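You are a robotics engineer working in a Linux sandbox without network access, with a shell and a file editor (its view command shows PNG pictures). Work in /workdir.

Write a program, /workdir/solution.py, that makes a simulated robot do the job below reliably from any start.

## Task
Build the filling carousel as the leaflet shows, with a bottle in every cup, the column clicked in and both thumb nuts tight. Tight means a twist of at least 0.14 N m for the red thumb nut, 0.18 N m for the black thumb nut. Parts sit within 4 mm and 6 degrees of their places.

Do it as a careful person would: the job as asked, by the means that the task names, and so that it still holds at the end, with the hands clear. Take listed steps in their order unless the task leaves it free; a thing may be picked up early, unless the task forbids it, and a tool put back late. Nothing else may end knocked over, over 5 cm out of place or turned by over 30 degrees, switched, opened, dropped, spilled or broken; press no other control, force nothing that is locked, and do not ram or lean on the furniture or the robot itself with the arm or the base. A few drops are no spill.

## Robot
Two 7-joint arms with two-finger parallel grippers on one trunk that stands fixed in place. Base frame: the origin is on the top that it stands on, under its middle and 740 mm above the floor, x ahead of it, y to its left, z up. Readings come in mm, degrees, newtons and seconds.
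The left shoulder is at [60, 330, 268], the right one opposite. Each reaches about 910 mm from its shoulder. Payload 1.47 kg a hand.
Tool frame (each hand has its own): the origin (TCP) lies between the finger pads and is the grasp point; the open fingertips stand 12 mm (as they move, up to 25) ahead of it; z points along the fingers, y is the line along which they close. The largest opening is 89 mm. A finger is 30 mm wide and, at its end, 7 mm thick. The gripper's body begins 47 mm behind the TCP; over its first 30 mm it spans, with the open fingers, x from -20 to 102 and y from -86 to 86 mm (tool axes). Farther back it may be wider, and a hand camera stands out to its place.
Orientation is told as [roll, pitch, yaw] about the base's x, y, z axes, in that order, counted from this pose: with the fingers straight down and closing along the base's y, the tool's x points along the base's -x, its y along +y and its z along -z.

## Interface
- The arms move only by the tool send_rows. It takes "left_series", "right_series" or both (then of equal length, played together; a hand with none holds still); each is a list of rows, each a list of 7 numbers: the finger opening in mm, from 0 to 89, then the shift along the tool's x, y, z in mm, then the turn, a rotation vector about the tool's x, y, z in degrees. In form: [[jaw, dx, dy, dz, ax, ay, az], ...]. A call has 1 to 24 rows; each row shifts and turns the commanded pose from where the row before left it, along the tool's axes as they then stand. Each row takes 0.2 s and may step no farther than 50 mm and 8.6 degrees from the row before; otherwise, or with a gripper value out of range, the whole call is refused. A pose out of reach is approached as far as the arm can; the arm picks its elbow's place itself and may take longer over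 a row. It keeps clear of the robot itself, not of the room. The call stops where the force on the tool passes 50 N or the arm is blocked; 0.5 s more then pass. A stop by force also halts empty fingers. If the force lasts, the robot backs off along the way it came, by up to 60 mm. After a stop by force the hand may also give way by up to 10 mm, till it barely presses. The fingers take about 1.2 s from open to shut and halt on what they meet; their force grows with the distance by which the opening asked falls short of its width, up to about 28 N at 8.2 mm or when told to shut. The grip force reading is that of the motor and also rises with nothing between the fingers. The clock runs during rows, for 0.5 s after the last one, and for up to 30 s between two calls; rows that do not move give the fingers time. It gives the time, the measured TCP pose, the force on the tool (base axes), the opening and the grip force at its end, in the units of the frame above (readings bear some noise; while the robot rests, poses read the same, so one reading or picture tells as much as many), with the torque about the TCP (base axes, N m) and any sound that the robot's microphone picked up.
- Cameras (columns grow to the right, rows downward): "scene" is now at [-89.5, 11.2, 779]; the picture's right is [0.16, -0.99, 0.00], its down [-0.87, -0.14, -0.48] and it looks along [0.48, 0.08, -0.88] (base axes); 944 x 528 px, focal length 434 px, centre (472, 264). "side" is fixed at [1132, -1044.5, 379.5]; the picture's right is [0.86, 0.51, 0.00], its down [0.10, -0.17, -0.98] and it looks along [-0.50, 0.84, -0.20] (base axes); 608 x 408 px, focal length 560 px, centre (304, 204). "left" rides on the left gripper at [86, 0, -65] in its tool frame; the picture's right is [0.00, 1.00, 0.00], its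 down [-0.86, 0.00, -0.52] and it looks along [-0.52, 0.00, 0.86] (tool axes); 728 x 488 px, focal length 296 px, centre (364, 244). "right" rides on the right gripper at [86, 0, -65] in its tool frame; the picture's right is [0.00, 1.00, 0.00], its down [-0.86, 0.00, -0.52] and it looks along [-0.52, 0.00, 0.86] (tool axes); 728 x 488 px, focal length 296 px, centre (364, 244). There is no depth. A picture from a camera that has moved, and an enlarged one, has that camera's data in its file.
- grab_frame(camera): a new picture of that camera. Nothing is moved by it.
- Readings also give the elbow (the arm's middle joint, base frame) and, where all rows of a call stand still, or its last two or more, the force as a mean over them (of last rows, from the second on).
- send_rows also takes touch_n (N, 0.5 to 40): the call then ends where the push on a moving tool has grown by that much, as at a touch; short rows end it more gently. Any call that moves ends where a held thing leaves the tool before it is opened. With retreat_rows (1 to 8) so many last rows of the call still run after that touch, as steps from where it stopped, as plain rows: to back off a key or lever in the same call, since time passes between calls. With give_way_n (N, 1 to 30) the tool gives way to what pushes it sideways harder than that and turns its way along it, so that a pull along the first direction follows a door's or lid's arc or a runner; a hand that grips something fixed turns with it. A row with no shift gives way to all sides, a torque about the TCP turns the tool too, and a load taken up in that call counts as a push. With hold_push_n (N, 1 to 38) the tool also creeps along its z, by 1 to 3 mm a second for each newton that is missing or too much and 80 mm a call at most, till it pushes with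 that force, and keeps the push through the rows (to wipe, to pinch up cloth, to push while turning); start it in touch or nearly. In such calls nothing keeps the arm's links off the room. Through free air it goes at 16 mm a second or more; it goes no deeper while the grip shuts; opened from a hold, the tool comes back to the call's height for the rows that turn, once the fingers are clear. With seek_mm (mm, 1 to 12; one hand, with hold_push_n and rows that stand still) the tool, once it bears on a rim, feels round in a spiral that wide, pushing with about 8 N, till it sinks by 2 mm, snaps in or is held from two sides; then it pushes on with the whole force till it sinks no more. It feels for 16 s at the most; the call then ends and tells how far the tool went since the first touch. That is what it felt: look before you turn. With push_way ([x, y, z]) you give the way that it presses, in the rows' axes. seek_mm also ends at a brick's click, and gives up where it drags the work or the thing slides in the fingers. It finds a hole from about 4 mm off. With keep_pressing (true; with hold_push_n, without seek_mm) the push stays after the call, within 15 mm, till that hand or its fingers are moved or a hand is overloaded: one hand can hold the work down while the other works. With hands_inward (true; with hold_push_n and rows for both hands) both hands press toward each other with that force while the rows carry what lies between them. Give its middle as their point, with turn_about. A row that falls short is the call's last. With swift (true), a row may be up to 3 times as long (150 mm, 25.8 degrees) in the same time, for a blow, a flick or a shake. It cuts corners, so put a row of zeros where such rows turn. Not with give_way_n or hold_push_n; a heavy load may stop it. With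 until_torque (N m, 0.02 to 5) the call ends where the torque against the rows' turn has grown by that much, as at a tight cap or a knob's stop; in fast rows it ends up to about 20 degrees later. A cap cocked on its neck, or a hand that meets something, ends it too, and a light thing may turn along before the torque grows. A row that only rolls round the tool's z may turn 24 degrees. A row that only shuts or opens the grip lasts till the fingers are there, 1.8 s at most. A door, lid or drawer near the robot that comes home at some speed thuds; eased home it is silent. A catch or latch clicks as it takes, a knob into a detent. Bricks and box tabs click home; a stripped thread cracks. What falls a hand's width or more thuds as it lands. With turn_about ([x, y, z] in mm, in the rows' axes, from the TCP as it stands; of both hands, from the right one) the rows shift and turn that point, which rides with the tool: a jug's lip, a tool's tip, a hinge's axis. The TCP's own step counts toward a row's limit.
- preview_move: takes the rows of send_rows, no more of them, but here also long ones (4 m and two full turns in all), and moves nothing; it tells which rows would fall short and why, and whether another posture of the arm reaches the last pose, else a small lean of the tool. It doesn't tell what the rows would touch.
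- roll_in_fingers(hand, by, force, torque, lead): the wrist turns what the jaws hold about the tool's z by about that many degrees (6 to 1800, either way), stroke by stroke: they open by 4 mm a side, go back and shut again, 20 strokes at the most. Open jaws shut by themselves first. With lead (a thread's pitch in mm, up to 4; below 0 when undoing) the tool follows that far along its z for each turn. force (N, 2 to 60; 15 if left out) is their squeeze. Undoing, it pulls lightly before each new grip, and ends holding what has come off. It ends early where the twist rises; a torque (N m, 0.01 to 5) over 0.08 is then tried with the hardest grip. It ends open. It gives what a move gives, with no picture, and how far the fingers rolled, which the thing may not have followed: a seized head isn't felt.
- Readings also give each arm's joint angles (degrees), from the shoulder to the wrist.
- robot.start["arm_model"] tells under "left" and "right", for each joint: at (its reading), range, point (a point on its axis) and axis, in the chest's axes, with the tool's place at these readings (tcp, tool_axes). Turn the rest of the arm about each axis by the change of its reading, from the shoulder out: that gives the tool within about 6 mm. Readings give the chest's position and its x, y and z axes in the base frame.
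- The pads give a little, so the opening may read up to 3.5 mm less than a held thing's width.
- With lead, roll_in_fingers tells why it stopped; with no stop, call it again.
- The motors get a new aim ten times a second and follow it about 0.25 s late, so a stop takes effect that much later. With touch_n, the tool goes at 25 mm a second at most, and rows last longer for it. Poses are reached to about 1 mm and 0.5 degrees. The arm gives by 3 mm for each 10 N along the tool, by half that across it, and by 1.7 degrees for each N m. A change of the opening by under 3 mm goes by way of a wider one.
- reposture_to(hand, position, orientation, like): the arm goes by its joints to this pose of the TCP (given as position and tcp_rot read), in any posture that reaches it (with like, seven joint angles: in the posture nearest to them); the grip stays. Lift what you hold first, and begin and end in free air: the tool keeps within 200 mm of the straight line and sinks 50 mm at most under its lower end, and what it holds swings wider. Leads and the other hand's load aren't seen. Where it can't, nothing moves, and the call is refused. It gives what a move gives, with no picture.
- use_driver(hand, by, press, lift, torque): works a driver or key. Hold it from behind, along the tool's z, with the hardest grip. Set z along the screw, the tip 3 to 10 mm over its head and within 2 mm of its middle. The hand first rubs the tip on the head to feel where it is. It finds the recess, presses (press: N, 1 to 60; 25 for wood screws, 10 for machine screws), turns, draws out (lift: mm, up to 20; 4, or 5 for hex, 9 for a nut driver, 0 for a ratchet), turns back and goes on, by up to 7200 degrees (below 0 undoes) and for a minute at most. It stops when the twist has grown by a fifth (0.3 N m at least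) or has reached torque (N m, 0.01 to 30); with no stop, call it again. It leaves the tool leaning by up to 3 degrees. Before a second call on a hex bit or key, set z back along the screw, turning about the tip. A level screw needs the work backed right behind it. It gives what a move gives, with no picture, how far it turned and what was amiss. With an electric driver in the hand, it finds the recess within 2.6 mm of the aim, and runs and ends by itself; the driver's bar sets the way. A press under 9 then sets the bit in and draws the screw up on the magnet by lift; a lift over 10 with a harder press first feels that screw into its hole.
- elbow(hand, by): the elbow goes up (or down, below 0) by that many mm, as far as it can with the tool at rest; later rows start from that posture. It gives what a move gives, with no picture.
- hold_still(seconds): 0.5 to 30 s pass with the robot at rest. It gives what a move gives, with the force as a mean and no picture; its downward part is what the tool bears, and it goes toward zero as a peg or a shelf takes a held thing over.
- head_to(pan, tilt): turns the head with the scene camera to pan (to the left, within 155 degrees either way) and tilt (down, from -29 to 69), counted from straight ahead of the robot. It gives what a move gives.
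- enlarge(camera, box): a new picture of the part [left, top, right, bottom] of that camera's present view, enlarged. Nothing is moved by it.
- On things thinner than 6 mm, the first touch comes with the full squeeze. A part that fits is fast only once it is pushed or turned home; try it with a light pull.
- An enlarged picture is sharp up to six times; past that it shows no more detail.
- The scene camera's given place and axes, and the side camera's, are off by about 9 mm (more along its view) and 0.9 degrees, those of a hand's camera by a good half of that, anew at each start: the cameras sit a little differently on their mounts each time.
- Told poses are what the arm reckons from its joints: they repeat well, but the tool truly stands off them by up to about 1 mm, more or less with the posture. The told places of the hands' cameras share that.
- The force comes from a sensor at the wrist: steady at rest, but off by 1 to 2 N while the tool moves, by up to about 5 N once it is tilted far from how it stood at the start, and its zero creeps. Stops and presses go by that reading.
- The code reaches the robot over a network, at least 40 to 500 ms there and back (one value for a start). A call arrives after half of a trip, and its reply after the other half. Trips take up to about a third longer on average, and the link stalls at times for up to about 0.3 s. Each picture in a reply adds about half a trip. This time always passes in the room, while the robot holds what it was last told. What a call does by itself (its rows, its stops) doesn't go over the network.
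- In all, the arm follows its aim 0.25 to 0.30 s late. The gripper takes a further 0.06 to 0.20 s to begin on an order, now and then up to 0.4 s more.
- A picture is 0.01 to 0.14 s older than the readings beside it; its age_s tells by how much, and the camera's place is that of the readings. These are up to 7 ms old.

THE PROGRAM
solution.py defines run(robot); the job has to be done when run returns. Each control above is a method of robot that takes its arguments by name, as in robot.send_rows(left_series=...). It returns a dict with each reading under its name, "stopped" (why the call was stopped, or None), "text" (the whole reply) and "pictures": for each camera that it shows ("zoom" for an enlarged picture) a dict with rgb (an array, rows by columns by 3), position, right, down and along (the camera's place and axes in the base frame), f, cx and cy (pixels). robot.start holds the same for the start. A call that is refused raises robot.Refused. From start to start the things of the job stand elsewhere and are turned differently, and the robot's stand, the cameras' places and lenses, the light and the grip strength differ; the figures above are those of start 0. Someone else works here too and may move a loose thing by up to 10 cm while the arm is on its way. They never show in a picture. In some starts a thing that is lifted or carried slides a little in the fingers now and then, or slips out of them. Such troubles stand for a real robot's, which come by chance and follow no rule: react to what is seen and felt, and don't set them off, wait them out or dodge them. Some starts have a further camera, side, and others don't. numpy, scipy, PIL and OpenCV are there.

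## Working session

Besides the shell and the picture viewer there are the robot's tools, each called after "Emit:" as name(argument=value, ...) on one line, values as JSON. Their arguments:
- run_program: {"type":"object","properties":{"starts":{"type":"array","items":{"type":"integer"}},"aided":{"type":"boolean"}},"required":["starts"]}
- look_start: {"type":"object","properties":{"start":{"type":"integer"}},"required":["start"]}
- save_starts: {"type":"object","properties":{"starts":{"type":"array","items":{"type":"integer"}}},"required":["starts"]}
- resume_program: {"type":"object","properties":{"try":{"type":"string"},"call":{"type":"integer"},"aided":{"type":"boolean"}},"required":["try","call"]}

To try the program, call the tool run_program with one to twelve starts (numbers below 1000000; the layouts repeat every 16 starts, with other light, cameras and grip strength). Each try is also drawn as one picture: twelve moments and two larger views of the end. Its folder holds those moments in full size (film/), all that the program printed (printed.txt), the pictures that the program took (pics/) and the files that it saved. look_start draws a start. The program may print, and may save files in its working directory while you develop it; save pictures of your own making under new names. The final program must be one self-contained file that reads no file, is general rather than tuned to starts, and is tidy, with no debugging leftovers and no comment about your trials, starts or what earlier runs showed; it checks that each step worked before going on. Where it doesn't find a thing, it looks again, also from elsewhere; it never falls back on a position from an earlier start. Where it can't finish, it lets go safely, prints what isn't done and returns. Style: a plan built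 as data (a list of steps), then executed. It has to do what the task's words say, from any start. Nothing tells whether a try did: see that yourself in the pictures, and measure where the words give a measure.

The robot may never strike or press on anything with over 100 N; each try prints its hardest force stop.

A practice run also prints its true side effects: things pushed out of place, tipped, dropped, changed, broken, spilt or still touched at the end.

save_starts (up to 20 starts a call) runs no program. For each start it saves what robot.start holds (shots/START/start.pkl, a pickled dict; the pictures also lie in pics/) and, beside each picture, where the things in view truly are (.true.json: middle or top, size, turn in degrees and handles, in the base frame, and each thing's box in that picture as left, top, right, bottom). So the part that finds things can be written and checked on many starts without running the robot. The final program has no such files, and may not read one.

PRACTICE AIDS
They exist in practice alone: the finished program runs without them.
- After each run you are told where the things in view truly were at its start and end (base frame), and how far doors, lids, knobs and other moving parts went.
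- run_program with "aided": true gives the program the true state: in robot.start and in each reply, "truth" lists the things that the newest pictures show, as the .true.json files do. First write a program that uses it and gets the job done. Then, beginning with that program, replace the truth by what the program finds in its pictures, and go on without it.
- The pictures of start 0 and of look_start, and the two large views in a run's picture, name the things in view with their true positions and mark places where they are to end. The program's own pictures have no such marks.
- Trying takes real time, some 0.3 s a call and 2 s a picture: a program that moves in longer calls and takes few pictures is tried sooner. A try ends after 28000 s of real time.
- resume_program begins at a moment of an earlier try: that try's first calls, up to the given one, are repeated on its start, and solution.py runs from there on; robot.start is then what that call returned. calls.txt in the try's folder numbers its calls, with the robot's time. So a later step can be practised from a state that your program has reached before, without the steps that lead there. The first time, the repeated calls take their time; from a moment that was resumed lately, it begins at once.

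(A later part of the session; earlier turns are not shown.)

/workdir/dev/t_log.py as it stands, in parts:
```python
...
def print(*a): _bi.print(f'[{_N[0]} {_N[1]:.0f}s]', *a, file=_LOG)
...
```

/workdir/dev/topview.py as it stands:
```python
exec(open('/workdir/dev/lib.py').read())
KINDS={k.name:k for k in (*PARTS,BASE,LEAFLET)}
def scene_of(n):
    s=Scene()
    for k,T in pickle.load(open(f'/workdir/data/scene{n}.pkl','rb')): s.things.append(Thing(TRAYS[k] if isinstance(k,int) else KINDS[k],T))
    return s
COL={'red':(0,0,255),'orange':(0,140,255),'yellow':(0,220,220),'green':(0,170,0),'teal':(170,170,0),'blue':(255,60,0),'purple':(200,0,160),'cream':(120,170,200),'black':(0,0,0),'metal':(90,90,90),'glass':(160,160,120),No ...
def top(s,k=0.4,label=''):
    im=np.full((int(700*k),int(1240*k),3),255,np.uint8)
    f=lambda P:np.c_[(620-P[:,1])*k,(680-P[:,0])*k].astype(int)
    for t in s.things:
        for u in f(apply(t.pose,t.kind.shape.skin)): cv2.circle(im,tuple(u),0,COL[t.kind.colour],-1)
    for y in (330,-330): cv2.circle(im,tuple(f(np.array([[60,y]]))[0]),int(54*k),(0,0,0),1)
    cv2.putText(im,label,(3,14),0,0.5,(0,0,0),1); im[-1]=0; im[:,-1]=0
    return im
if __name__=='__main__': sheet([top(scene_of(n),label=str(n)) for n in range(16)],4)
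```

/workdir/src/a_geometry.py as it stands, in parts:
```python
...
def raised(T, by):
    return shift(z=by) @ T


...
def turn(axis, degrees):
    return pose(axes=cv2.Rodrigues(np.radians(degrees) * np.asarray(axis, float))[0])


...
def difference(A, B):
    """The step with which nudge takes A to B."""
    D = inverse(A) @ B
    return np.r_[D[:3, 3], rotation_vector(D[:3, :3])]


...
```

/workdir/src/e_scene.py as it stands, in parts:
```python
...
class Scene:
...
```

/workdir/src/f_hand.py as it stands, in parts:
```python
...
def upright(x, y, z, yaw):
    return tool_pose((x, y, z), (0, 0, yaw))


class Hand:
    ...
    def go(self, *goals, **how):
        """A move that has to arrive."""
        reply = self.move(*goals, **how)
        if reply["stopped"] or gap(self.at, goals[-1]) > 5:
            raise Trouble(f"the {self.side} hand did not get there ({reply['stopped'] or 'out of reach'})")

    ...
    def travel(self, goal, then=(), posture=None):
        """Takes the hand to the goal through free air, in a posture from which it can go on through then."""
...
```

```bash
cd /workdir; cat src/g_find.py; cat dev/t_log.py dev/show.sh dev/build.sh
```

```text
# ---------------------------------------------------------------- finding things

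TABLE = np.array([(70, -620), (660, 620)])
# hue and its leeway in degrees, least and most saturation, most brightness as a share of the table's
COLOURS = {"red": (0, 12, 0.4, 1, 9), "orange": (22, 12, 0.4, 1, 9), "yellow": (48, 16, 0.3, 1, 9),
           "green": (130, 35, 0.25, 1, 9), "teal": (180, 20, 0.25, 1, 9), "blue": (220, 15, 0.35, 1, 9),
           "purple": (270, 25, 0.25, 1, 9), "cream": (45, 25, 0.08, 0.55, 9), "black": (0, 180, 0, 0.45, 0.5),
           "metal": (0, 180, 0, 0.3, 9), "glass": (0, 180, 0, 0.3, 9)}
SURE, LIKELY = 0.55, 0.4


def calibrate(views):
    """Finds the base in views from several sides and, by it, how their camera sits; gives its pose, or None."""
    camera, shape = views[0].camera, BASE.shape
    spots = grid((280, -250), (620, 250), 5)
    camera.white = np.median(np.vstack([lookup(view.smooth, view.project(spots[view.shows(spots)])) for view in views]), axis=0)
    for view in views:
        for _, T in search([view], shape, [turn(Z, yaw) for yaw in range(0, 180, 4)], spots, 1):
            T = fit(views, shape, T, (20, 20, 0, 0, 0, 5), reaches=(16, 10, 6, 3), mount=True)
            T = max((T, T @ turn(Z, 180)), key=lambda T: agreement(views, shape, T)[0])
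            T = fit(views, shape, T, (20, 20, 0, 0, 0, 5), reaches=(4, 2, 1, 1), mount=True)
            if agreement(views, shape, T)[0] > SURE:
                return T
            camera.mount = np.zeros(6)
            for each in views:
                each.update()
    return None


def find_fixture(views, kind, low, high, hidden=None):
    """The pose of a large thing that stands on the table, about square to the robot, within these bounds."""
    found = search(views, kind.shape, [turn(Z, yaw) for yaw in np.arange(-12, 12.1, 1.5)], grid(low, high, 4), 3)
    poses = [fit(views, kind.shape, T, (15, 15, 0, 0, 0, 3), hidden, reaches=(8, 4, 2)) for _, T in found]
    return max(poses, key=lambda T: agreement(views, kind.shape, T, hidden)[0], default=None)


def tinted(view, kind, points):
    """Which of the points the view shows in the kind's colour."""
    hue, leeway, least, most, brightest = COLOURS[kind.colour]
    hues, saturations, values = view.tints(view.project(points))
    return (np.abs(wrap(hues - hue)) <= leeway) & (saturations >= least) & (saturations <= most) & (values < brightest)


def colour_share(views, kind, T, hidden=None):
    """The share of the part's place in the views that has its colour."""
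    points, right, count = apply(T, kind.shape.skin[::3]), 0, 0
    for view in views:
        seen = points[view.shows(points)]
        seen = seen[~hidden(seen, view.eye)] if hidden else seen
        if len(seen):
            right, count = right + tinted(view, kind, seen).sum(), count + len(seen)
    return right / max(count, 1)


def likeness(views, kind, T, hidden=None):
    """How much the views look like the part at this pose, and in how many whole views that place shows."""
    score, seen = agreement(views, kind.shape, T, hidden)
    return score * min(1.0, colour_share(views, kind, T, hidden) / (0.3 if kind is PIN else 0.5)), seen


def promising(views, kind, spots):
    """Which spots have the kind's colour, or for colourless kinds edges, close by in the views that show them."""
    reach = min(0.45 * kind.shape.radius, 25) if kind.colour not in ("glass", "metal") else 9
    round_about = np.vstack([np.zeros(3), *[apply(turn(Z, a), reach * X) for a in range(0, 360, 60)]])
    votes, shown = np.zeros(len(spots)), np.zeros(len(spots))
    for view in views:
        seen = np.flatnonzero(view.shows(spots, margin=10))
        if len(seen):
            points = (spots[seen, None] + round_about).reshape(-1, 3)
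            if kind.colour in ("glass", "metal"):
                hits = lookup(view.busy, view.project(points)) > 0.22
            else:
                hits = tinted(view, kind, points)
            votes[seen] += hits.reshape(len(seen), -1).sum(1) >= 2
            shown[seen] += 1
    return votes > (0.7 if kind.colour in ("glass", "metal") else 0.45) * shown


def settle(scene, views, kind, T, hidden=None, spread=(6, 6, 6, 8, 8, 8), reaches=(5, 3, 1.5, 0.8)):
    """The part's pose fitted to the views; a part that may well rest flat on a floor is taken to do so."""
    shape, spread = kind.shape, np.array(spread, float)
    T = fit(views, shape, T, spread, hidden, reaches)
    up = kind.ups[(kind.ups @ T[2, :3]).argmax()]
    if angle(T[2, :3], up) > np.clip(400 / shape.radius, 2, 14):
        return T
    flat = T @ shift(*shape.middle) @ least_turn(up, T[2, :3]) @ shift(*-shape.middle)
    sinks = apply(flat, shape.skin)[:, 2].min() - np.array([scene.floor(apply(T, shape.middle)[None])[0, 2], *kind.props])
    free = agreement(views, shape, T, hidden)[0]
    for starts, upward in (([raised(flat, -sink) for sink in sinks if abs(sink) < 6], 0.05), ([flat], 1)):
        poses = [fit(views, shape, U, spread * (1, 1, upward, 0, 0, 1), hidden, reaches[-3:]) for U in starts]
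        scores = [agreement(views, shape, U, hidden)[0] for U in poses]
        if max(scores, default=-1) > free - 0.07:
            return poses[np.argmax(scores)]
    return T


def overlaps(scene, kind, T, skip=()):
    """Whether a part at this pose would share room with a known thing, or hang in the air."""
    room = scene.point_room(apply(T, kind.shape.skin), skip)
    twin = any(np.linalg.norm(other.middle - apply(T, kind.shape.middle)) < 14 for other in scene.things
               if other not in skip and other.kind in PARTS)
    return twin or (room < -2).mean() > 0.1 or room.min() > 5


def detect(scene, views, kind, spots, count, skip=()):
    """Adds up to count parts of this kind that the views show at the spots to the scene, and gives them."""
    hidden, found = scene.hider(*skip), []
    for rest in kind.rests():
        lying = abs(rest[2, 2]) < 0.99
        period = 360 if lying else 360 / kind.symmetry if kind.symmetry else 1
        stances = [turn(Z, yaw) @ rest for yaw in np.arange(0, period, np.clip(260 / kind.shape.radius, 4, 15))]
        for floor in [*[spots + prop * Z for prop in kind.props], scene.floor(spots)]:
            sure = [T for score, T in found if score > SURE]
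            if sum(all(gap(T, U) > 20 for U in sure[:k]) for k, T in enumerate(sure)) >= count:
                break
            middles = floor + apply(rest, kind.shape.middle)
            floor = floor[promising(views, kind, middles) & (scene.point_room(middles, skip) > 1)]
            for rough, T in search(views, kind.shape, stances, floor, count + 3, scene.hider(*skip, *(t for t in scene.things if t.kind is not LEAFLET))) if len(floor) else ():
                if rough > 0.1 and not any(np.linalg.norm(apply(T - U, kind.shape.middle)) < 25 and score > SURE for score, U in found):
                    near = best_views(views, apply(T, kind.shape.skin[::5]))
                    T = settle(scene, near, kind, T, hidden)
                    if not overlaps(scene, kind, T, skip):
                        found.append((likeness(near, kind, T, hidden)[0], T))
    things = []
    for score, T in sorted(found, key=lambda pair: -pair[0]):
        if len(things) < count and score > LIKELY and not overlaps(scene, kind, T, skip):
            things.append(Thing(kind, T))
            scene.things.append(things[-1])
    return things


# ---------------------------------------------------------------- looking round

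# standpoints of the left hand as (x, y, z, yaw); the right hand's are their mirror images
SIDE_VIEWS = [(440, 330, 300, 0), (400, 280, 300, 90), (520, 380, 300, 180), (330, 400, 300, 180), (330, 450, 300, 270)]
BASE_VIEWS = [(440, 0, 190, 270), (440, 0, 240, 180), (440, 0, 190, 90), (440, 0, 240, 0)]
OTHER_VIEWS = [(520, 430, 260, 0), (540, 180, 260, 45), (380, 180, 300, 135), (400, 480, 280, 200), (320, 360, 260, 160),
               (560, 300, 260, 225), (420, 330, 260, 280), (460, 60, 280, 200)]
UNSEEN = Kind("things not yet seen", Shape(block((600, 1200, 100), shift(400)), step=40))


def tour(hand, standpoints, far=False):
    """Views from those of the standpoints that the hand can reach; with far, also enlarged ones of the distance."""
    height, width = hand.robot.start["pictures"][hand.side]["rgb"].shape[:2]
    views = []
    for x, y, z, yaw in standpoints:
        with suppress(Trouble):
            hand.travel(upright(x, y * hand.sign, z, yaw * hand.sign))
            views.append(hand.look())
            if far:
                views.append(hand.look([int(0.206 * width), 0, int(0.794 * width), int(0.588 * height)]))
    return views


def find_leaflet(robot):
    view = View(robot.start["pictures"]["scene"], Camera("scene"))
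    found = search([view], LEAFLET.shape, [turn(Z, yaw) for yaw in np.arange(-6, 6.1, 1.5)], grid((200, -170), (330, 170), 4), 1)
    if not found:
        raise Trouble("the leaflet's stand is not in sight")
    return fit([view], LEAFLET.shape, found[0][1], (20, 20, 0.5, 0.3, 0.3, 5), reaches=(10, 5, 3))


def survey(scene, hands):
    """Looks over the table with both hands and enters all that stands there in the scene."""
    leaflet, unseen = Thing(LEAFLET, find_leaflet(hands[0].robot)), Thing(UNSEEN, np.eye(4))
    scene.things += [leaflet, unseen]
    for hand in hands:
        hand.go(raised(hand.at, max(300 - hand.at[2, 3], 5)))
    sides, views = [], []
    for hand in hands:
        hand.other.park()
        sides.append(tour(hand, SIDE_VIEWS, far=True))
        round_base = tour(hand, BASE_VIEWS)
        hand.base = calibrate(round_base)
        if hand.base is None:
            raise Trouble("the base was not found")
        views += sides[-1] + round_base
    for view in views:
        view.update()
    scene.things.remove(unseen)
    scene.things.append(Thing(BASE, hands[1].base, built=True))
    leaflet.pose = fit(views, LEAFLET.shape, leaflet.pose, (15, 15, 0, 0, 0, 3), reaches=(12, 6, 3))
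    for kind, hand, side in zip(TRAYS, hands, sides):
        near, far = sorted((130 * hand.sign, 450 * hand.sign))
        scene.things.append(Thing(kind, find_fixture(side[::2], kind, (370, near), (500, far), scene.hider())))
    detect(scene, views, COLUMN, apply(scene.one(TRAYS[1]).pose, grid((-140, -20), (-110, 20), 3)), 1)
    find_missing(scene, views, grid(*TABLE, 3))


def find_missing(scene, views, spots):
    for kind in PARTS:
        if len(scene.all(kind)) < kind.count:
            detect(scene, views, kind, spots, kind.count - len(scene.all(kind)))


def take_stock(scene, views, spots):
    """Brings the loose parts of the scene up to date with new views, and searches the spots for those that are missing."""
    for thing in scene.loose():
        near = best_views(views, apply(thing.pose, thing.kind.shape.skin[::5]), 4)
        hidden = scene.hider(thing)
        if agreement(near, thing.kind.shape, thing.pose, hidden)[1] > 1.2:
            T = settle(scene, near, thing.kind, thing.pose, hidden, spread=(4, 4, 3, 4, 4, 5))
            if likeness(near, thing.kind, T, hidden)[0] > 0.9 * LIKELY:
                thing.pose = T
            else:
                scene.things.remove(thing)
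    find_missing(scene, views, spots)


def look_round(scene, hands, point):
    """Looks from four sides at the part of the table round a point."""
    hand = hands[int(point[1] < 0)]
    hand.other.park()
    x, y = np.clip(point[:2], (330, -480), (560, 480))
    views = tour(hand, [(x, y * hand.sign, 270, yaw) for yaw in (0, 90, 180, 270)], far=True)
    if views:
        take_stock(scene, views, grid(np.maximum(point[:2] - 150, TABLE[0]), np.minimum(point[:2] + 150, TABLE[1]), 3))


def look_everywhere(scene, hands):
    """Looks over the whole table again, from other standpoints than the first time."""
    views = []
    for hand in hands:
        hand.other.park()
        views += tour(hand, OTHER_VIEWS, far=True)
    take_stock(scene, views, grid(*TABLE, 3))


# ======== dev logging (not part of the solution)
import pickle as _pk, time as _tm, builtins as _bi, os as _os
_LOG = open('log.txt', 'w', buffering=1); _N = [0, 0.0]
np.set_printoptions(precision=1, suppress=True, linewidth=200)
def print(*a): _bi.print(f'[{_N[0]} {_N[1]:.0f}s]', *a, file=_LOG)
class _Robot:
    def __init__(s, r): s.r = r; s.start = r.start; s.Refused = r.Refused; s.truth = r.start.get('truth')
    def __getattr__(s, name):
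        f = getattr(s.r, name)
        def g(**k):
            try: rep = f(**k)
            except s.Refused as e:
                print('REFUSED', name, e); raise
            _N[0] += 1; _N[1] = rep.get('time_s', _N[1])
            if rep.get('truth'): s.truth = rep['truth']
            h = k.get('hand') or ('left' if 'left_series' in k else 'right')
            opt = ' '.join(f'{a[:5]}={b if not isinstance(b,float) else round(b,2)}' for a, b in k.items() if a in ('touch_n', 'hold_push_n', 'torque', 'until_torque'))
            words = [l for l in rep.get('text', '').split('\n') if l and not any(l.startswith(w) for w in ('left_', 'right_', 'time_s', 'chest', 'head pan', 'truth', 'left joints', 'right joints'))]
            words = ' / '.join(words).replace('the force on the tool changed by as much as was asked', 'TOUCH').replace("; the commanded pose now lies on the row's line, as far along as the tool got", '').replace('; the commanded pose is now the measured one', '').replace('stopped in row', 'row').replace(' tool went since the first touch', '')
            if name in ('send_rows', 'roll_in_fingers', 'reposture_to', 'hold_still') and (opt or rep['stopped'] or 'heard' in words):
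                print('  ' if 'heard' in words or rep['stopped'] and 'TOUCH' not in words else '    ', name[:4], h[0], opt, '|', words[:300], '| F', np.array(rep[h + '_force']), 'w', rep[h + '_width'], 'at', np.array(rep[h + '_position']))
            return rep
        return g
def _wrap(name, before=None, after=None):
    f = globals()[name]
    def g(*a, **k):
        st = before(*a, **k) if before else None; t0 = _tm.process_time()
        r = f(*a, **k)
        if after: after(st, r, _tm.process_time() - t0, *a, **k)
        return r
    globals()[name] = g
_S = {}
_look = Hand.look
def _look2(self, box=None):
    v = _look(self, box); v.n = _N[0]; _S['view'] = v; _S['hands'] = (self, self.other) if self.sign > 0 else (self.other, self)
    _os.makedirs('views', exist_ok=True)
    cv2.imwrite(f'views/{_N[0]}.png', v.rgb[..., ::-1], [cv2.IMWRITE_PNG_COMPRESSION, 1])
    _pk.dump(dict(side=self.side, told=v.told, f=v.f, centre=v.centre, blockers=v.blockers, mount=self.camera.mount, white=self.camera.white, at=self.at, width=self.width, q=self.q,
                  things=_things(self.scene), load=self.scene.things.index(self.load) if self.load else None, truth=self.robot.truth), open(f'views/{_N[0]}.pkl', 'wb'))
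    return v
Hand.look = _look2
def _things(scene): return [(TRAYS.index(t.kind) if t.kind in TRAYS else t.kind.name, t.pose, t.built) for t in scene.things]
def _d(A, B, kind):
    return np.r_[apply(B, kind.shape.middle) - apply(A, kind.shape.middle), rotation_vector(B[:3, :3] @ A[:3, :3].T)]
_wrap('survey', None, lambda st, r, t, scene, hands: print('survey', f'{t:.0f}cpu', [k.name for k in PARTS if len(scene.all(k)) < k.count], [h.camera.mount for h in hands]))
_wrap('choose_grasp', None, lambda st, g, t, hand, thing, *a, **k: print('==', thing.kind.name, thing.middle.round(), f't{angle(thing.pose[:3,2],Z):.0f}', hand.side, g and f'cost {g.cost:.1f} w{g.grip.width} slant {angle((thing.pose@g.tool)[:3,2],-Z):.0f} tip {apply(g.tool,fingertip(g.grip.width)*Z)}', f'{t:.0f}cpu'))
_wrap('track', lambda scene, thing, views: thing.pose, lambda st, r, t, scene, thing, views: print('     track', _d(st, thing.pose, thing.kind), '%.2f %.2f' % likeness(views[-1:], thing.kind, thing.pose, scene.hider(thing))))
_wrap('check_hold', lambda hand, *a: hand.hold, lambda st, r, t, hand, *a: print('     hold', _d(st, hand.hold, hand.load.kind), 'w', hand.width))
_wrap('check_base', lambda hand, onto: (hand.scene.one(BASE).pose, onto.pose), lambda st, r, t, hand, onto: print('     base', _d(st[0], hand.scene.one(BASE).pose, BASE)[[0, 1, 5]], 'onto', _d(st[1], onto.pose, onto.kind)))
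_wrap('sink', None, lambda st, r, t, hand, T: print('     sink', round(r, 1)))
_wrap('seek', lambda hand, push: hand.at, lambda st, r, t, hand, push: None)
_wrap('tighten', None, lambda st, r, t, hand, twist: print('   tighten', r, _S.pop('mz', None)))
_mv = Hand.move
def _mv2(self, *a, **k):
    r = _mv(self, *a, **k)
    if self.jaw == 0 and not self.load: _S.setdefault('mz', []).append(float(self.moment[2]))
    return r
Hand.move = _mv2
def _seat(st, r, t, hand, thing):
    v = _S['view']; hid = hand.scene.hider(thing); T = fit([v], thing.kind.shape, thing.pose, (1.5, 1.5, 2, 2, 2, 3), hid, (5, 2.5, 1.2, 0.6))
    print('     seat', _d(thing.pose, T, thing.kind), '%.2f %.2f' % likeness([v], thing.kind, T, hid))
_wrap('check_seat', None, _seat)
_wrap('take_stock', lambda scene, *a: {t: t.pose for t in scene.things}, lambda st, r, t, scene, *a: print('stock', f'{t:.0f}cpu', 'gone', [x.kind.name for x in st if x not in scene.things], 'new', [(x.kind.name, x.middle.round().tolist(), round(angle(x.pose[:3, 2], Z))) for x in scene.things if x not in st], 'missing', [k.name for k in PARTS if len(scene.all(k)) < k.count]))
_wrap('put_down', lambda hand, *a: hand.load, lambda st, r, t, *a: print('put down', st.middle.round(), round(angle(st.pose[:3, 2], Z))))
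_run = run
def run(robot):
    t0 = _tm.time()
    try: _run(_Robot(robot))
    except Exception:
        import traceback; print(traceback.format_exc()); _bi.print('CRASH', traceback.format_exc()[-300:])
    import resource
    print('END', _N)
    _bi.print('calls', _N[0], 'sim', round(_N[1]), 'cpu', round(_tm.process_time()), 'real', round(_tm.time() - t0), 'MB', resource.getrusage(0).ru_maxrss // 1000)
#!/bin/bash
# terse view of logs: lines without deep indentation
for d in "$@"; do echo "--- $d"; grep -Ev '^\[[0-9]+ [0-9]+s\]     ' runs/$d/log.txt | grep -Ev '== .* cost [0-4]\.[0-9] ' | cut -c1-${W:-230} | uniq -f2; done
#!/bin/bash
cd /workdir; cat src/*.py "$@" > solution.py; python3 -m py_compile solution.py && echo built
```

```bash
cd /workdir; cat dev/lib.py dev/g1.py dev/mock.py; ls runs runs/016_start2 shots | head -80
```

```text
import glob,pickle,sys,time,json,os
for f in sorted(glob.glob('/workdir/src/*.py')): exec(compile(open(f).read(),f,'exec'))
np.set_printoptions(precision=2,suppress=True,linewidth=170)
def overlay(v,items,k=1.0,crop=None,flip=None,r=0.7):
    """items: (shape,T[,label]); crop: (centre3d,half mm)"""
    im=v.rgb[...,::-1].copy()
    if crop is not None:
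        m=v.project(np.array(crop[0],float)); h=crop[1]*v.scale(np.array(crop[0],float)); size=(crop[2],)*2; k=crop[2]/2/h; A=np.array([[k,0,crop[2]/2-k*m[0]],[0,k,crop[2]/2-k*m[1]]])
    else: A=np.array([[k,0,(k-1)/2],[0,k,(k-1)/2]]); size=tuple((v.size*k).astype(int))
    flip=v.camera.name!='scene' if flip is None else flip
    if flip: A=-A; A[:,2]+=np.array(size)-1
    im=cv2.warpAffine(im,A,size,flags=cv2.INTER_CUBIC)
    for it in items:
        _,u,_,_=seen_edges(v,it[0],it[1]); u=u@A[:,:2].T+A[:,2]
        for q in u: cv2.circle(im,tuple(np.round(q*16).astype(int)),int(16*r),(0,0,255),-1,cv2.LINE_AA,4)
        if len(it)>2 and len(u): cv2.putText(im,it[2],(int(u[:,0].min()),int(u[:,1].min())-2),0,0.4,(0,255,255),1)
    return im
def sheet(ims,cols,out='/workdir/v/a.png'):
    h=max(i.shape[0] for i in ims); w=max(i.shape[1] for i in ims)
    ims=[np.pad(i,((0,h-i.shape[0]),(0,w-i.shape[1]),(0,0))) for i in ims]
    while len(ims)%cols: ims.append(ims[0]*0)
    cv2.imwrite(out,np.vstack([np.hstack(ims[i:i+cols]) for i in range(0,len(ims),cols)]))
def truth(n):
    T=[]
    for f in sorted(glob.glob(f'/workdir/shots/{n%16}/pics/*.true.json')):
        for t in json.load(open(f))['things']:
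            if not any(t['name']==s['name'] and t['centre']==s['centre'] for s in T): T.append(t)
    return T
def load(n,mounts=True):
    d=pickle.load(open(f'/workdir/data/s{n}.pkl','rb')); cams={k:Camera(k) for k in('left','right','scene')}
    if mounts:
        m=pickle.load(open('/workdir/data/mounts.pkl','rb'))[n]
        for k in('left','right'): cams[k].mount=m[k][0]
        d['base']=m['right'][1]
    vs=[]
    for side,tag,p,b in d.pop('pics'):
        v=View(p,cams[side],b); v.tag=tag; v.side=side; vs.append(v)
    spots = grid((280, -250), (620, 250), 5)
    for k in('left','right'): cams[k].white=np.median(np.vstack([lookup(v.smooth, v.project(spots[v.shows(spots)])) for v in vs if v.side==k and v.tag=='base']),axis=0)
    return vs,d
def rect(v,z,c,half,k=6,T=np.eye(4),grid=10):
    xs=np.arange(-half[0]*k,half[0]*k)/k+c[0]; ys=-np.arange(-half[1]*k,half[1]*k)/k+c[1]
    G=np.stack([*np.meshgrid(xs,ys),np.full((len(ys),len(xs)),z)],-1)
    im=cv2.remap(v.rgb[...,::-1].copy(),v.project(apply(T,G)).astype(np.float32),None,cv2.INTER_CUBIC)
    if grid:
      for g in range(int(np.ceil(xs[0]/grid))*grid,int(xs[-1])+1,grid):
        x=int(round((g-xs[0])*k)); im[::6,x:x+1]=(0,0,255); cv2.putText(im,str(g),(x+1,10),0,0.35,(0,255,255),1)
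      for g in range(int(np.ceil(ys[-1]/grid))*grid,int(ys[0])+1,grid):
        y=int(round((ys[0]-g)*k)); im[y:y+1,::6]=(0,0,255); cv2.putText(im,str(g),(0,y-1),0,0.35,(0,255,255),1)
    return im
def pfit(views,make,par,T,free,dof=(1,1,0,0,0,1),ranges=(3,1.5,0.8,0.6)):
    from scipy.spatial import cKDTree
    par=dict(par); dof=np.flatnonzero(dof)
    for rng in ranges:
      for it in range(2):
        S=make(par); Sd={n:make({**par,n:par[n]+0.3}) for n in free}; rows=[];res=[];ws=[]
        for v in views:
            eye=apply(inverse(T),v.eye); P,u,n,_=seen_edges(v,S,T)
            if len(P)<8: continue
            px=float(v.scale(apply(T,S.middle))); off,cl=v.edges_across(u,n,max(1.5,rng*px)); sc=cl*np.exp(-(off/max(1.5,rng*px))**2); k=sc.argmax(1); i=np.arange(len(k)); off=off[i,k]; ok=cl[i,k]>0.3; J=[]
            Pa,Ta=S.edges(eye); Tn=Ta[cKDTree(Pa).query(P)[1]]
            for d in dof: J.append(((v.project(apply(nudge(T,np.eye(6)[d]*0.01),P))-u)*n).sum(1)/0.01)
            for nm in free:
                P2,T2=Sd[nm].edges(eye); _,i=cKDTree(np.c_[P2,T2*3]).query(np.c_[P,Tn*3]); d=P2[i]-P; d-=T2[i]*(d*T2[i]).sum(1)[:,None]
                d[np.linalg.norm(d,axis=1)>0.55]=0
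                J.append(((v.project(apply(T,P+d))-u)*n).sum(1)/0.3)
            rows.append(np.array(J).T[ok]/px); res.append(off[ok]/px)
        J=np.vstack(rows); r=np.concatenate(res); x=np.zeros(J.shape[1])
        for k in range(6):
            w=1/(1+((r-J@x)/(rng*0.35))**2)**2; x=np.linalg.solve(J.T@(J*w[:,None])+0.05*np.eye(len(x)),J.T@(w*r))
        st=np.zeros(6); st[dof]=x[:len(dof)]; T=nudge(T,st)
        for i,nm in enumerate(free): par[nm]+=x[len(dof)+i]
    print({k:round(float(par[k]),1) for k in free},'T',np.round(T[:3,3],1),round(heading(T),2),'med',round(float(np.median(abs(r))),2))
    return par,T
KINDS={k.name:k for k in (*PARTS,BASE,LEAFLET,UNSEEN)}
def view(run,n):
    """logged view n of a run -> view, scene, record"""
    d=pickle.load(open(f'/workdir/runs/{run}/views/{n}.pkl','rb')); cam=Camera(d['side']); cam.mount=d['mount']; cam.white=d['white']; A=d['told']
    v=View(dict(rgb=cv2.imread(f'/workdir/runs/{run}/views/{n}.png')[...,::-1].copy(),f=d['f'],cx=d['centre'][0]+.5,cy=d['centre'][1]+.5,right=A[:3,0],down=A[:3,1],along=A[:3,2],position=A[:3,3]),cam,d['blockers'])
    sc=Scene(); sc.things=[Thing(TRAYS[k] if isinstance(k,int) else KINDS[k],T,b) for k,T,b in d['things']]
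    return v,sc,d
def hands_at(start,sc,d):
    sys.path.insert(0,'/workdir/dev'); from mock import Mock
    r=Mock(globals(),start%16); H=[Hand(r,s,sc) for s in('left','right')]; H[0].other,H[1].other=H[1],H[0]
    for h in H:
        q=d['q'] if h.side==d['side'] else min(h.joints.postures(h.home),key=lambda q:abs(q[2]))
        r.d[h.side+'_width']=d['width']; h.read(r.setq(h.side,q)); h.aim=h.at; h.jaw=h.width
    return H
exec(open('/workdir/dev/topview.py').read().split("if __name__")[0])
sys.path.insert(0,'/workdir/dev'); from mock import Mock
def setup(n):
    sc=scene_of(n); r=Mock(globals(),n); H=[Hand(r,s,sc) for s in('left','right')]; H[0].other,H[1].other=H[1],H[0]
    for h in H:
        q=min(h.joints.postures(h.home),key=lambda q:abs(q[2])); h.read(r.setq(h.side,q)); h.aim=h.at
    sc.one(BASE).built=True
    return sc,r,H
def desc(h,t,g):
    tip=apply(g.tool,fingertip(g.grip.width)*Z)
    return f"{h.side[0]} c{g.cost:.1f} w{g.grip.width:.0f} l{angle((t.pose@g.tool)[:3,2],-Z):.0f} tip{np.hypot(*tip[:2]):.0f},{tip[2]:.1f}"
if __name__=='__main__':
  for n in map(int,sys.argv[1:]):
    sc,r,H=setup(n); out=[]
    for st in make_plan():
        k=st.kind; t=max(sc.loose(k),key=lambda t:t.middle[0]); t0=time.time(); g=None
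        for h in sorted(H,key=lambda h:-h.sign*t.middle[1]):
            g=choose_grasp(h,t,seat_poses(sc,st),st.rise,st.suits)
            if g: break
        if g:
            h.load,h.hold,h.grip=t,inverse(g.tool),g.grip
            if choose_end(h,seat_poses(sc,st),st.rise) is None: out.append(k.name+' NO END')
            h.load=None
            if g.cost>6 and k is not COLUMN: out.append(k.name+' '+desc(h,t,g))
        else:
            o=f"{k.name} aside {t.middle.round()} "
            for rest,h in itertools.product(sorted(k.rests(),key=lambda r:-r[2,2]),sorted(H,key=lambda h:-h.sign*t.middle[1])):
                g=choose_grasp(h,t,rest_ends(h,t,rest),10,lambda g,l:True); spot=list(free_spots(h,t))
                if g: o+=desc(h,t,g)+f' to {spot} t{angle(rest[:3,2],Z):.0f}'; break
            out.append(o+f" {time.time()-t0:.0f}s")
        t.pose=sc.one(st.onto).pose@st.seat; t.built=True
    print(n,' | '.join(out),flush=True)
# kinematic stand-in for the robot, for dry runs of the motion code
import pickle,numpy as np
class Mock:
    class Refused(Exception): pass
    def __init__(s,G,n):
        s.G=G; s.start=pickle.load(open(f'/workdir/shots/{n}/start.pkl','rb')); s.d=dict(s.start); s.K={h:G['Joints'](s.start,h) for h in('left','right')}; s.calls=0; s.log=[]
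    def setq(s,h,q):
        T=s.K[h].forward(q)[0]; s.d[h+'_joint angles']=list(q); s.d[h+'_position']=list(T[:3,3]); s.d[h+'_tcp_rot']=list(s.G['tool_rot'](T)); s.calls+=1; return dict(s.d)
    def send_rows(s,left_series=None,right_series=None,**k):
        h='left' if left_series else 'right'; q=np.array(s.d[h+'_joint angles']); T=s.K[h].forward(q)[0]
        for r in left_series or right_series:
            assert np.linalg.norm(r[1:4])<=50 and (np.linalg.norm(r[4:])<=8.6),r
            T=s.G['nudge'](T,np.array(r[1:])); q=s.K[h].solve(T,q); s.d[h+'_width']=r[0]
        s.log.append(('rows',h,len(left_series or right_series),np.round(q).tolist())); return s.setq(h,q)
    def reposture_to(s,hand,position,orientation,like):
        s.log.append(('rep',hand,np.round(position).tolist(),np.round(like).tolist())); return s.setq(hand,s.K[hand].solve(s.G['tool_pose'](position,orientation),like))
    def grab_frame(s,camera): return dict(s.d)
    def enlarge(s,camera,box): return dict(s.d,pictures=dict(zoom=s.d["pictures"][camera]))
    def head_to(s,**k): return dict(s.d)
runs:
002_start0
003_start0
004_start0
005_start0
006_start0
007_start0
008_start0
009_start0
009_start1
009_start10
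009_start2
010_start0
010_start1
011_start2
011_start3
011_start4
011_start5
011_start6
011_start7
011_start8
012_start10
012_start11
012_start12
012_start13
012_start14
012_start15
012_start9
013_start3
014_start3
015_start3
016_start0
016_start15
016_start2
016_start7

runs/016_start2:
calls.txt
film
film.png
log.txt
pics
printed.txt
solution.py
views

shots:
0
1
10
11
12
13
14
15
2
3
4
5
6
7
8
9
```

```bash
cd /workdir; for s in 0 2 15 7; do W=200 dev/show.sh 016_start$s | head -28; done; cat dev/topview.py
```

```text
--- 016_start0
[56 79s] survey 36cpu [] [array([-2.5,  2.8, -4.5, -0.5,  0.2,  0.3]), array([-3. ,  4.7,  0.8, -0.1,  0.5,  0.2])]
[95 156s] == red thumb nut [ 129. -208.    8.] t0 right None 1cpu
[97 161s] == red thumb nut [ 129. -208.    8.] t0 left None 1cpu
[97 161s] == red thumb nut [ 129. -208.    8.] t0 right cost 12.2 w27.3 slant 45 tip [-7.1  3.7 13. ] 5cpu
[103 172s] red thumb nut: the red thumb nut is not where it was
[117 187s] stock 0cpu gone [] new [('red thumb nut', [68.0, -243.0, 8.0], 0)] missing []
[117 187s] == red thumb nut [  68. -243.    8.] t0 right None 1cpu
[119 195s] == red thumb nut [  68. -243.    8.] t0 left None 2cpu
[119 195s] == red thumb nut [  68. -243.    8.] t0 right None 6cpu
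[119 195s] == red thumb nut [  68. -243.    8.] t0 left None 10cpu
[119 195s] == red thumb nut [  68. -243.    8.] t0 right None 2cpu
[119 195s] == red thumb nut [  68. -243.    8.] t0 left None 2cpu
[119 195s] == red thumb nut [  68. -243.    8.] t0 right None 0cpu
[119 195s] == red thumb nut [  68. -243.    8.] t0 left None 0cpu
[119 195s] red thumb nut: neither hand can take the red thumb nut
[119 195s] == red thumb nut [  68. -243.    8.] t0 right None 1cpu
[119 195s] == red thumb nut [  68. -243.    8.] t0 left None 2cpu
[119 195s] == red thumb nut [  68. -243.    8.] t0 right None 6cpu
[119 195s] == red thumb nut [  68. -243.    8.] t0 left None 10cpu
[119 195s] == red thumb nut [  68. -243.    8.] t0 right None 2cpu
[119 195s] == red thumb nut [  68. -243.    8.] t0 left None 3cpu
[119 195s] == red thumb nut [  68. -243.    8.] t0 right None 0cpu
[119 195s] == red thumb nut [  68. -243.    8.] t0 left None 0cpu
[119 195s] red thumb nut: neither hand can take the red thumb nut
[119 195s] == red thumb nut [  68. -243.    8.] t0 right None 1cpu
[119 195s] == red thumb nut [  68. -243.    8.] t0 left None 2cpu
[119 195s] == red thumb nut [  68. -243.    8.] t0 right None 6cpu
--- 016_start2
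[57 86s] survey 50cpu [] [array([ -0.3,  -0.8, -11.3,   0.5,   0. ,   0. ]), array([-1.6, -6.1, -7.9, -0.7, -0.1,  0. ])]
[69 133s]    send r  | row 7 (right hand): the held thing left the tool | F [ 0.1 -0.6 -0.2] w 0.0 at [ 392.8 -213.4  107.3]
[69 133s] thrust ring: the thrust ring slipped out of the fingers
[83 150s] stock 1cpu gone [] new [('thrust ring', [377.0, -326.0, 15.0], 0)] missing []
[138 380s]    roll r torqu=0.17 | fingers rolled: 285.0 / strokes: 4 / stopped: the twist at the wrist rose to the torque asked for | F [ 0.3  0.  -0.1] w 41.6 at [420.7  -3.4  79. ]
[142 385s]    tighten True [0.26]
[265 546s] bottle: the left hand has no free way
[295 619s] not done: ['bottle', 'column', 'spacer tube', 'funnel arm', 'black thumb nut', 'funnel', 'strainer', 'lid']
[295 619s] END [295, 618.8]
--- 016_start15
[54 75s] survey 35cpu [] [array([-0.5,  0.8, -0.2, -0.4,  0.1,  0.1]), array([-1.3, -0.7,  4. , -0.2,  0.1,  0.1])]
[119 351s]    roll r torqu=0.17 | fingers rolled: 41.0 / strokes: 2 / stopped: the twist at the wrist rose to the torque asked for | F [-0.1  0.2  0. ] w 41.6 at [387.   21.9  79.3]
[123 356s]    tighten True [0.27]
[243 516s] bottle: the left hand has no free way
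[273 594s] not done: ['bottle', 'column', 'spacer tube', 'funnel arm', 'black thumb nut', 'funnel', 'strainer', 'lid']
[273 594s] END [273, 594.4]
--- 016_start7
[59 95s] survey 36cpu [] [array([ 0.6,  4. , -2.5,  0.3, -0.2, -0.2]), array([-0.3,  7.2, 10.8, -0.7, -0.2, -0.1])]
[99 183s] == red thumb nut [ 158. -265.    8.] t0 right None 1cpu
[101 188s] == red thumb nut [ 158. -265.    8.] t0 left None 2cpu
[101 188s] == red thumb nut [ 158. -265.    8.] t0 right cost 8.9 w27.3 slant 30 tip [-6.9  4.1 10. ] 5cpu
[114 213s] red thumb nut: the fingers did not get the red thumb nut
[128 232s] stock 1cpu gone [] new [('red thumb nut', [158.0, -265.0, 8.0], 0)] missing []
[128 232s] == red thumb nut [ 158. -265.    8.] t0 right None 1cpu
[130 240s] == red thumb nut [ 158. -265.    8.] t0 left None 3cpu
[130 240s] == red thumb nut [ 158. -265.    8.] t0 right cost 8.9 w27.3 slant 30 tip [-6.8  4.2 10. ] 5cpu
[143 266s] red thumb nut: the fingers did not get the red thumb nut
[157 285s] stock 1cpu gone [] new [('red thumb nut', [158.0, -265.0, 8.0], 0)] missing []
[157 285s] == red thumb nut [ 158. -265.    8.] t0 right None 1cpu
[159 294s] == red thumb nut [ 158. -265.    8.] t0 left None 2cpu
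[159 294s] == red thumb nut [ 158. -265.    8.] t0 right cost 8.9 w27.3 slant 30 tip [-7.8  1.9 10. ] 5cpu
[177 328s] put down [ 412. -215.   12.] 0
[195 500s]    roll r torqu=0.17 | fingers rolled: 109.0 / strokes: 3 / stopped: the twist at the wrist rose to the torque asked for | F [-0.5 -0.1 -0.1] w 42.1 at [391.6  20.3  77.6]
[199 505s]    tighten True [0.31]
[224 573s] index pin: the right hand did not get there (out of reach)
[248 632s] index pin: the left hand did not get there (out of reach)
[271 683s] == index pin [466.  19.  26.] t0 left cost 5.1 w16 slant 0 tip [ -1.4 -11.9  24. ] 7cpu
[290 729s] index pin: the left hand did not get there (out of reach)
[292 732s] == index pin [465.  19.  26.] t0 left cost 5.1 w16 slant 0 tip [  1.4 -11.9  24. ] 7cpu
[311 778s] index pin: the left hand did not get there (out of reach)
[452 991s] == column [ 301. -246.   22.] t90 right cost 10.2 w16 slant 30 tip [  4.   -0.  117.5] 2cpu
[469 1021s]    send r hold_=25 | the right: [-1.2, -1.3, -28.8] / heard: snap / row 6 (right hand): it sank and bears again, or is held from two sides | F [-1.1  0.1 -0.5] w 16.1 at [392.  115.7 141.8
[494 1059s] spacer tube: the spacer tube sits askew
[502 1075s] spacer tube: the left hand did not get there (out of reach)
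exec(open('/workdir/dev/lib.py').read())
KINDS={k.name:k for k in (*PARTS,BASE,LEAFLET)}
def scene_of(n):
    s=Scene()
    for k,T in pickle.load(open(f'/workdir/data/scene{n}.pkl','rb')): s.things.append(Thing(TRAYS[k] if isinstance(k,int) else KINDS[k],T))
    return s
COL={'red':(0,0,255),'orange':(0,140,255),'yellow':(0,220,220),'green':(0,170,0),'teal':(170,170,0),'blue':(255,60,0),'purple':(200,0,160),'cream':(120,170,200),'black':(0,0,0),'metal':(90,90,90),'glass':(160,160,120),None:(200,200,200)}
def top(s,k=0.4,label=''):
    im=np.full((int(700*k),int(1240*k),3),255,np.uint8)
    f=lambda P:np.c_[(620-P[:,1])*k,(680-P[:,0])*k].astype(int)
    for t in s.things:
        for u in f(apply(t.pose,t.kind.shape.skin)): cv2.circle(im,tuple(u),0,COL[t.kind.colour],-1)
    for y in (330,-330): cv2.circle(im,tuple(f(np.array([[60,y]]))[0]),int(54*k),(0,0,0),1)
    cv2.putText(im,label,(3,14),0,0.5,(0,0,0),1); im[-1]=0; im[:,-1]=0
    return im
if __name__=='__main__': sheet([top(scene_of(n),label=str(n)) for n in range(16)],4)
```

View /workdir/runs/016_start7/film.png

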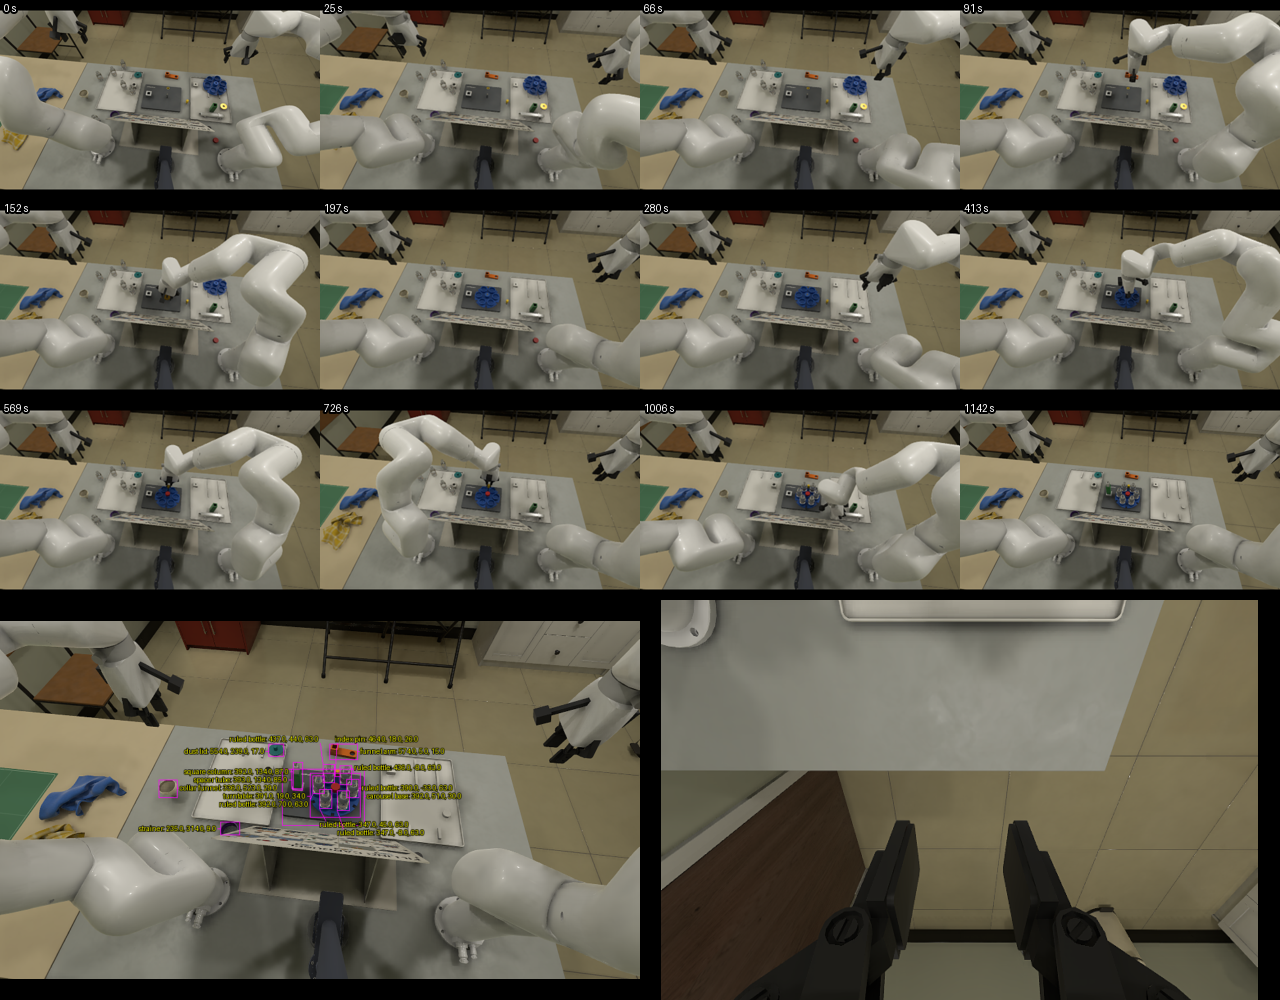

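```bash
cd /workdir; cat > dev/t_prev.py <<'EOF'

def run(robot):
    import time
    scene = Scene()
    left, right = hands = Hand(robot, "left", scene), Hand(robot, "right", scene)
    left.other, right.other = right, left
    h = right
    h.go(raised(h.at, 100))
    h.travel(upright(350, -300, 250, 0))
    def prev(*goals):
        rows = [[50.0, *map(float, difference(A, B))] for A, B in zip([h.at, *goals], goals)]
        t = time.time(); r = robot.preview_move(right_series=rows)
        return r, time.time() - t
    for x, y, yaw, sl in [(300, -250, 0, 0), (158, -265, 0, 0), (158, -265, 180, 0), (158, -265, 90, 0), (68, -243, 0, 0), (68, -243, 90, 30)]:
        T = upright(x, y, 25, yaw) @ turn(Y, sl)
        r, t = prev(raised(T, 100), T)
        print(x, y, yaw, sl, round(t, 2), {k: v for k, v in r.items() if k not in ('pictures',) and not k.startswith(('left_', 'right_', 'chest', 'truth'))})
EOF
dev/build.sh dev/t_prev.py
```

```text
built
```

Emit:
run_program(starts=[0], aided=true)

```text
start 0: the program ran to its end; ended at 5 s after 9 calls; force stops 0; side effects: none; picture: runs/017_start0/film.png
truly, at the start (base frame, mm): carousel base middle [433.0, 65.0, 30.0], turned 91.0 degrees; thrust ring middle [370.0, -327.0, 16.0], turned 90.0 degrees; turntable middle [500.0, -277.0, 27.0], turned 90.0 degrees; index pin middle [600.0, -5.0, 22.0], turned -101.0 degrees; ruled bottle middle [217.0, 322.0, 40.0], turned 30.0 degrees; ruled bottle middle [566.0, 155.0, 40.0], turned -87.0 degrees; ruled bottle middle [391.0, 226.0, 44.0], turned -135.0 degrees; ruled bottle middle [448.0, 476.0, 40.0], turned 46.0 degrees; ruled bottle middle [547.0, 498.0, 40.0], turned 58.0 degrees; ruled bottle middle [199.0, 501.0, 40.0],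 turned 78.0 degrees; spacer tube middle [478.0, -157.0, 39.0], turned 4.0 degrees; funnel arm middle [552.0, 359.0, 27.0], turned -4.0 degrees; collar funnel middle [567.0, 273.0, 33.0], turned -107.0 degrees; strainer middle [450.0, 359.0, 13.0], turned -109.0 degrees; dust lid middle [352.0, 488.0, 13.0], turned 67.0 degrees; square column middle [300.0, -247.0, 22.0], turned -70.0 degrees
truly, at the end (base frame, mm): carousel base middle [433.0, 65.0, 30.0], turned 91.0 degrees; thrust ring middle [370.0, -327.0, 16.0], turned 90.0 degrees; turntable middle [500.0, -277.0, 27.0], turned 90.0 degrees; index pin middle [600.0, -5.0, 22.0], turned -101.0 degrees; ruled bottle middle [217.0, 322.0, 40.0], turned 30.0 degrees; ruled bottle middle [566.0, 155.0, 40.0], turned -87.0 degrees; ruled bottle middle [391.0, 226.0, 44.0], turned -135.0 degrees; ruled bottle middle [448.0, 476.0, 40.0], turned 46.0 degrees; ruled bottle middle [547.0, 498.0, 40.0], turned 58.0 degrees; ruled bottle middle [199.0, 501.0, 40.0], turned 78.0 degrees; spacer tube middle [478.0, -157.0, 39.0], turned 4.0 degrees; funnel arm middle [552.0, 359.0, 27.0], turned -4.0 degrees; collar funnel middle [567.0, 273.0, 33.0], turned -107.0 degrees; strainer middle [450.0, 359.0, 13.0], turned -109.0 degrees; dust lid middle [352.0, 488.0, 13.0], turned 67.0 degrees; square column middle [300.0, -247.0, 22.0], turned -70.0 degrees
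w is in reach', 'every row is in reach': ''}
158 -265 0 0 0.39 {'stopped': None, 'text': "right hand would fall short: row 1, 2 (row 1: the arm would meet the robot's body; short by 52.0 mm and 0.0 degrees; no clear posture reaches the last pose from here; it does with the tool turned by [-11.0, 11.0, 0.0] degrees about the base axes)", 'right hand would fall short': "row 1, 2 (row 1: the arm would meet the robot's body; short by 52.0 mm and 0.0 degrees; no clear posture reaches the last pose from here; it does with the tool turned by [-11.0, 11.0, 0.0] degrees about the base axes)"}
158 -265 180 0 0.69 {'stopped': None, 'text': 'right hand would fall short: row 1, 2 (row 1: joint 2, 7 at its end (1 is at the shoulder); short by 122.0 mm and 95.0 degrees; no clear posture reaches the last pose from here; it does with the tool turned by [-15.0, 0.0, 0.0] degrees about the base axes)', 'right hand would fall short': 'row 1, 2 (row 1: joint 2, 7 at its end (1 is at the shoulder); short by 122.0 mm and 95.0 degrees; no clear posture reaches the last pose from here; it does with the tool turned by [-15.0, 0.0, 0.0] degrees about the base axes)'}
158 -265 90 0 0.61 {'stopped': None, 'text': 'right hand would fall short: row 1, 2 (row 1: joint 2, 7 at its end (1 is at the shoulder); short by 25.0 mm and 9.0 degrees; no clear posture reaches the last pose from here)', 'right hand would fall short': 'row 1, 2 (row 1: joint 2, 7 at its end (1 is at the shoulder); short by 25.0 mm and 9.0 degrees; no clear posture reaches the last pose from here)'}
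68 -243 0 0 0.49 {'stopped': None, 'text': "right hand would fall short: row 1, 2 (row 1: the arm would meet the robot's body; short by 157.0 mm and 0.0 degrees; no clear posture reaches the last pose from here)", 'right hand would fall short': "row 1, 2 (row 1: the arm would meet the robot's body; short by 157.0 mm and 0.0 degrees; no clear posture reaches the last pose from here)"}
68 -243 90 30 0.76 {'stopped': None, 'text': "right hand would fall short: row 1, 2 (row 1: the arm would meet the robot's body; short by 151.0 mm and 45.0 degrees; no clear posture reaches the last pose from here; it does with the tool turned by [-30.0, 0.0, 0.0] degrees about the base axes)", 'right hand would fall short': "row 1, 2 (row 1: the arm would meet the robot's body; short by 151.0 mm and 45.0 degrees; no clear posture reaches the last pose from here; it does with the tool turned by [-30.0, 0.0, 0.0] degrees about the base axes)"}
```

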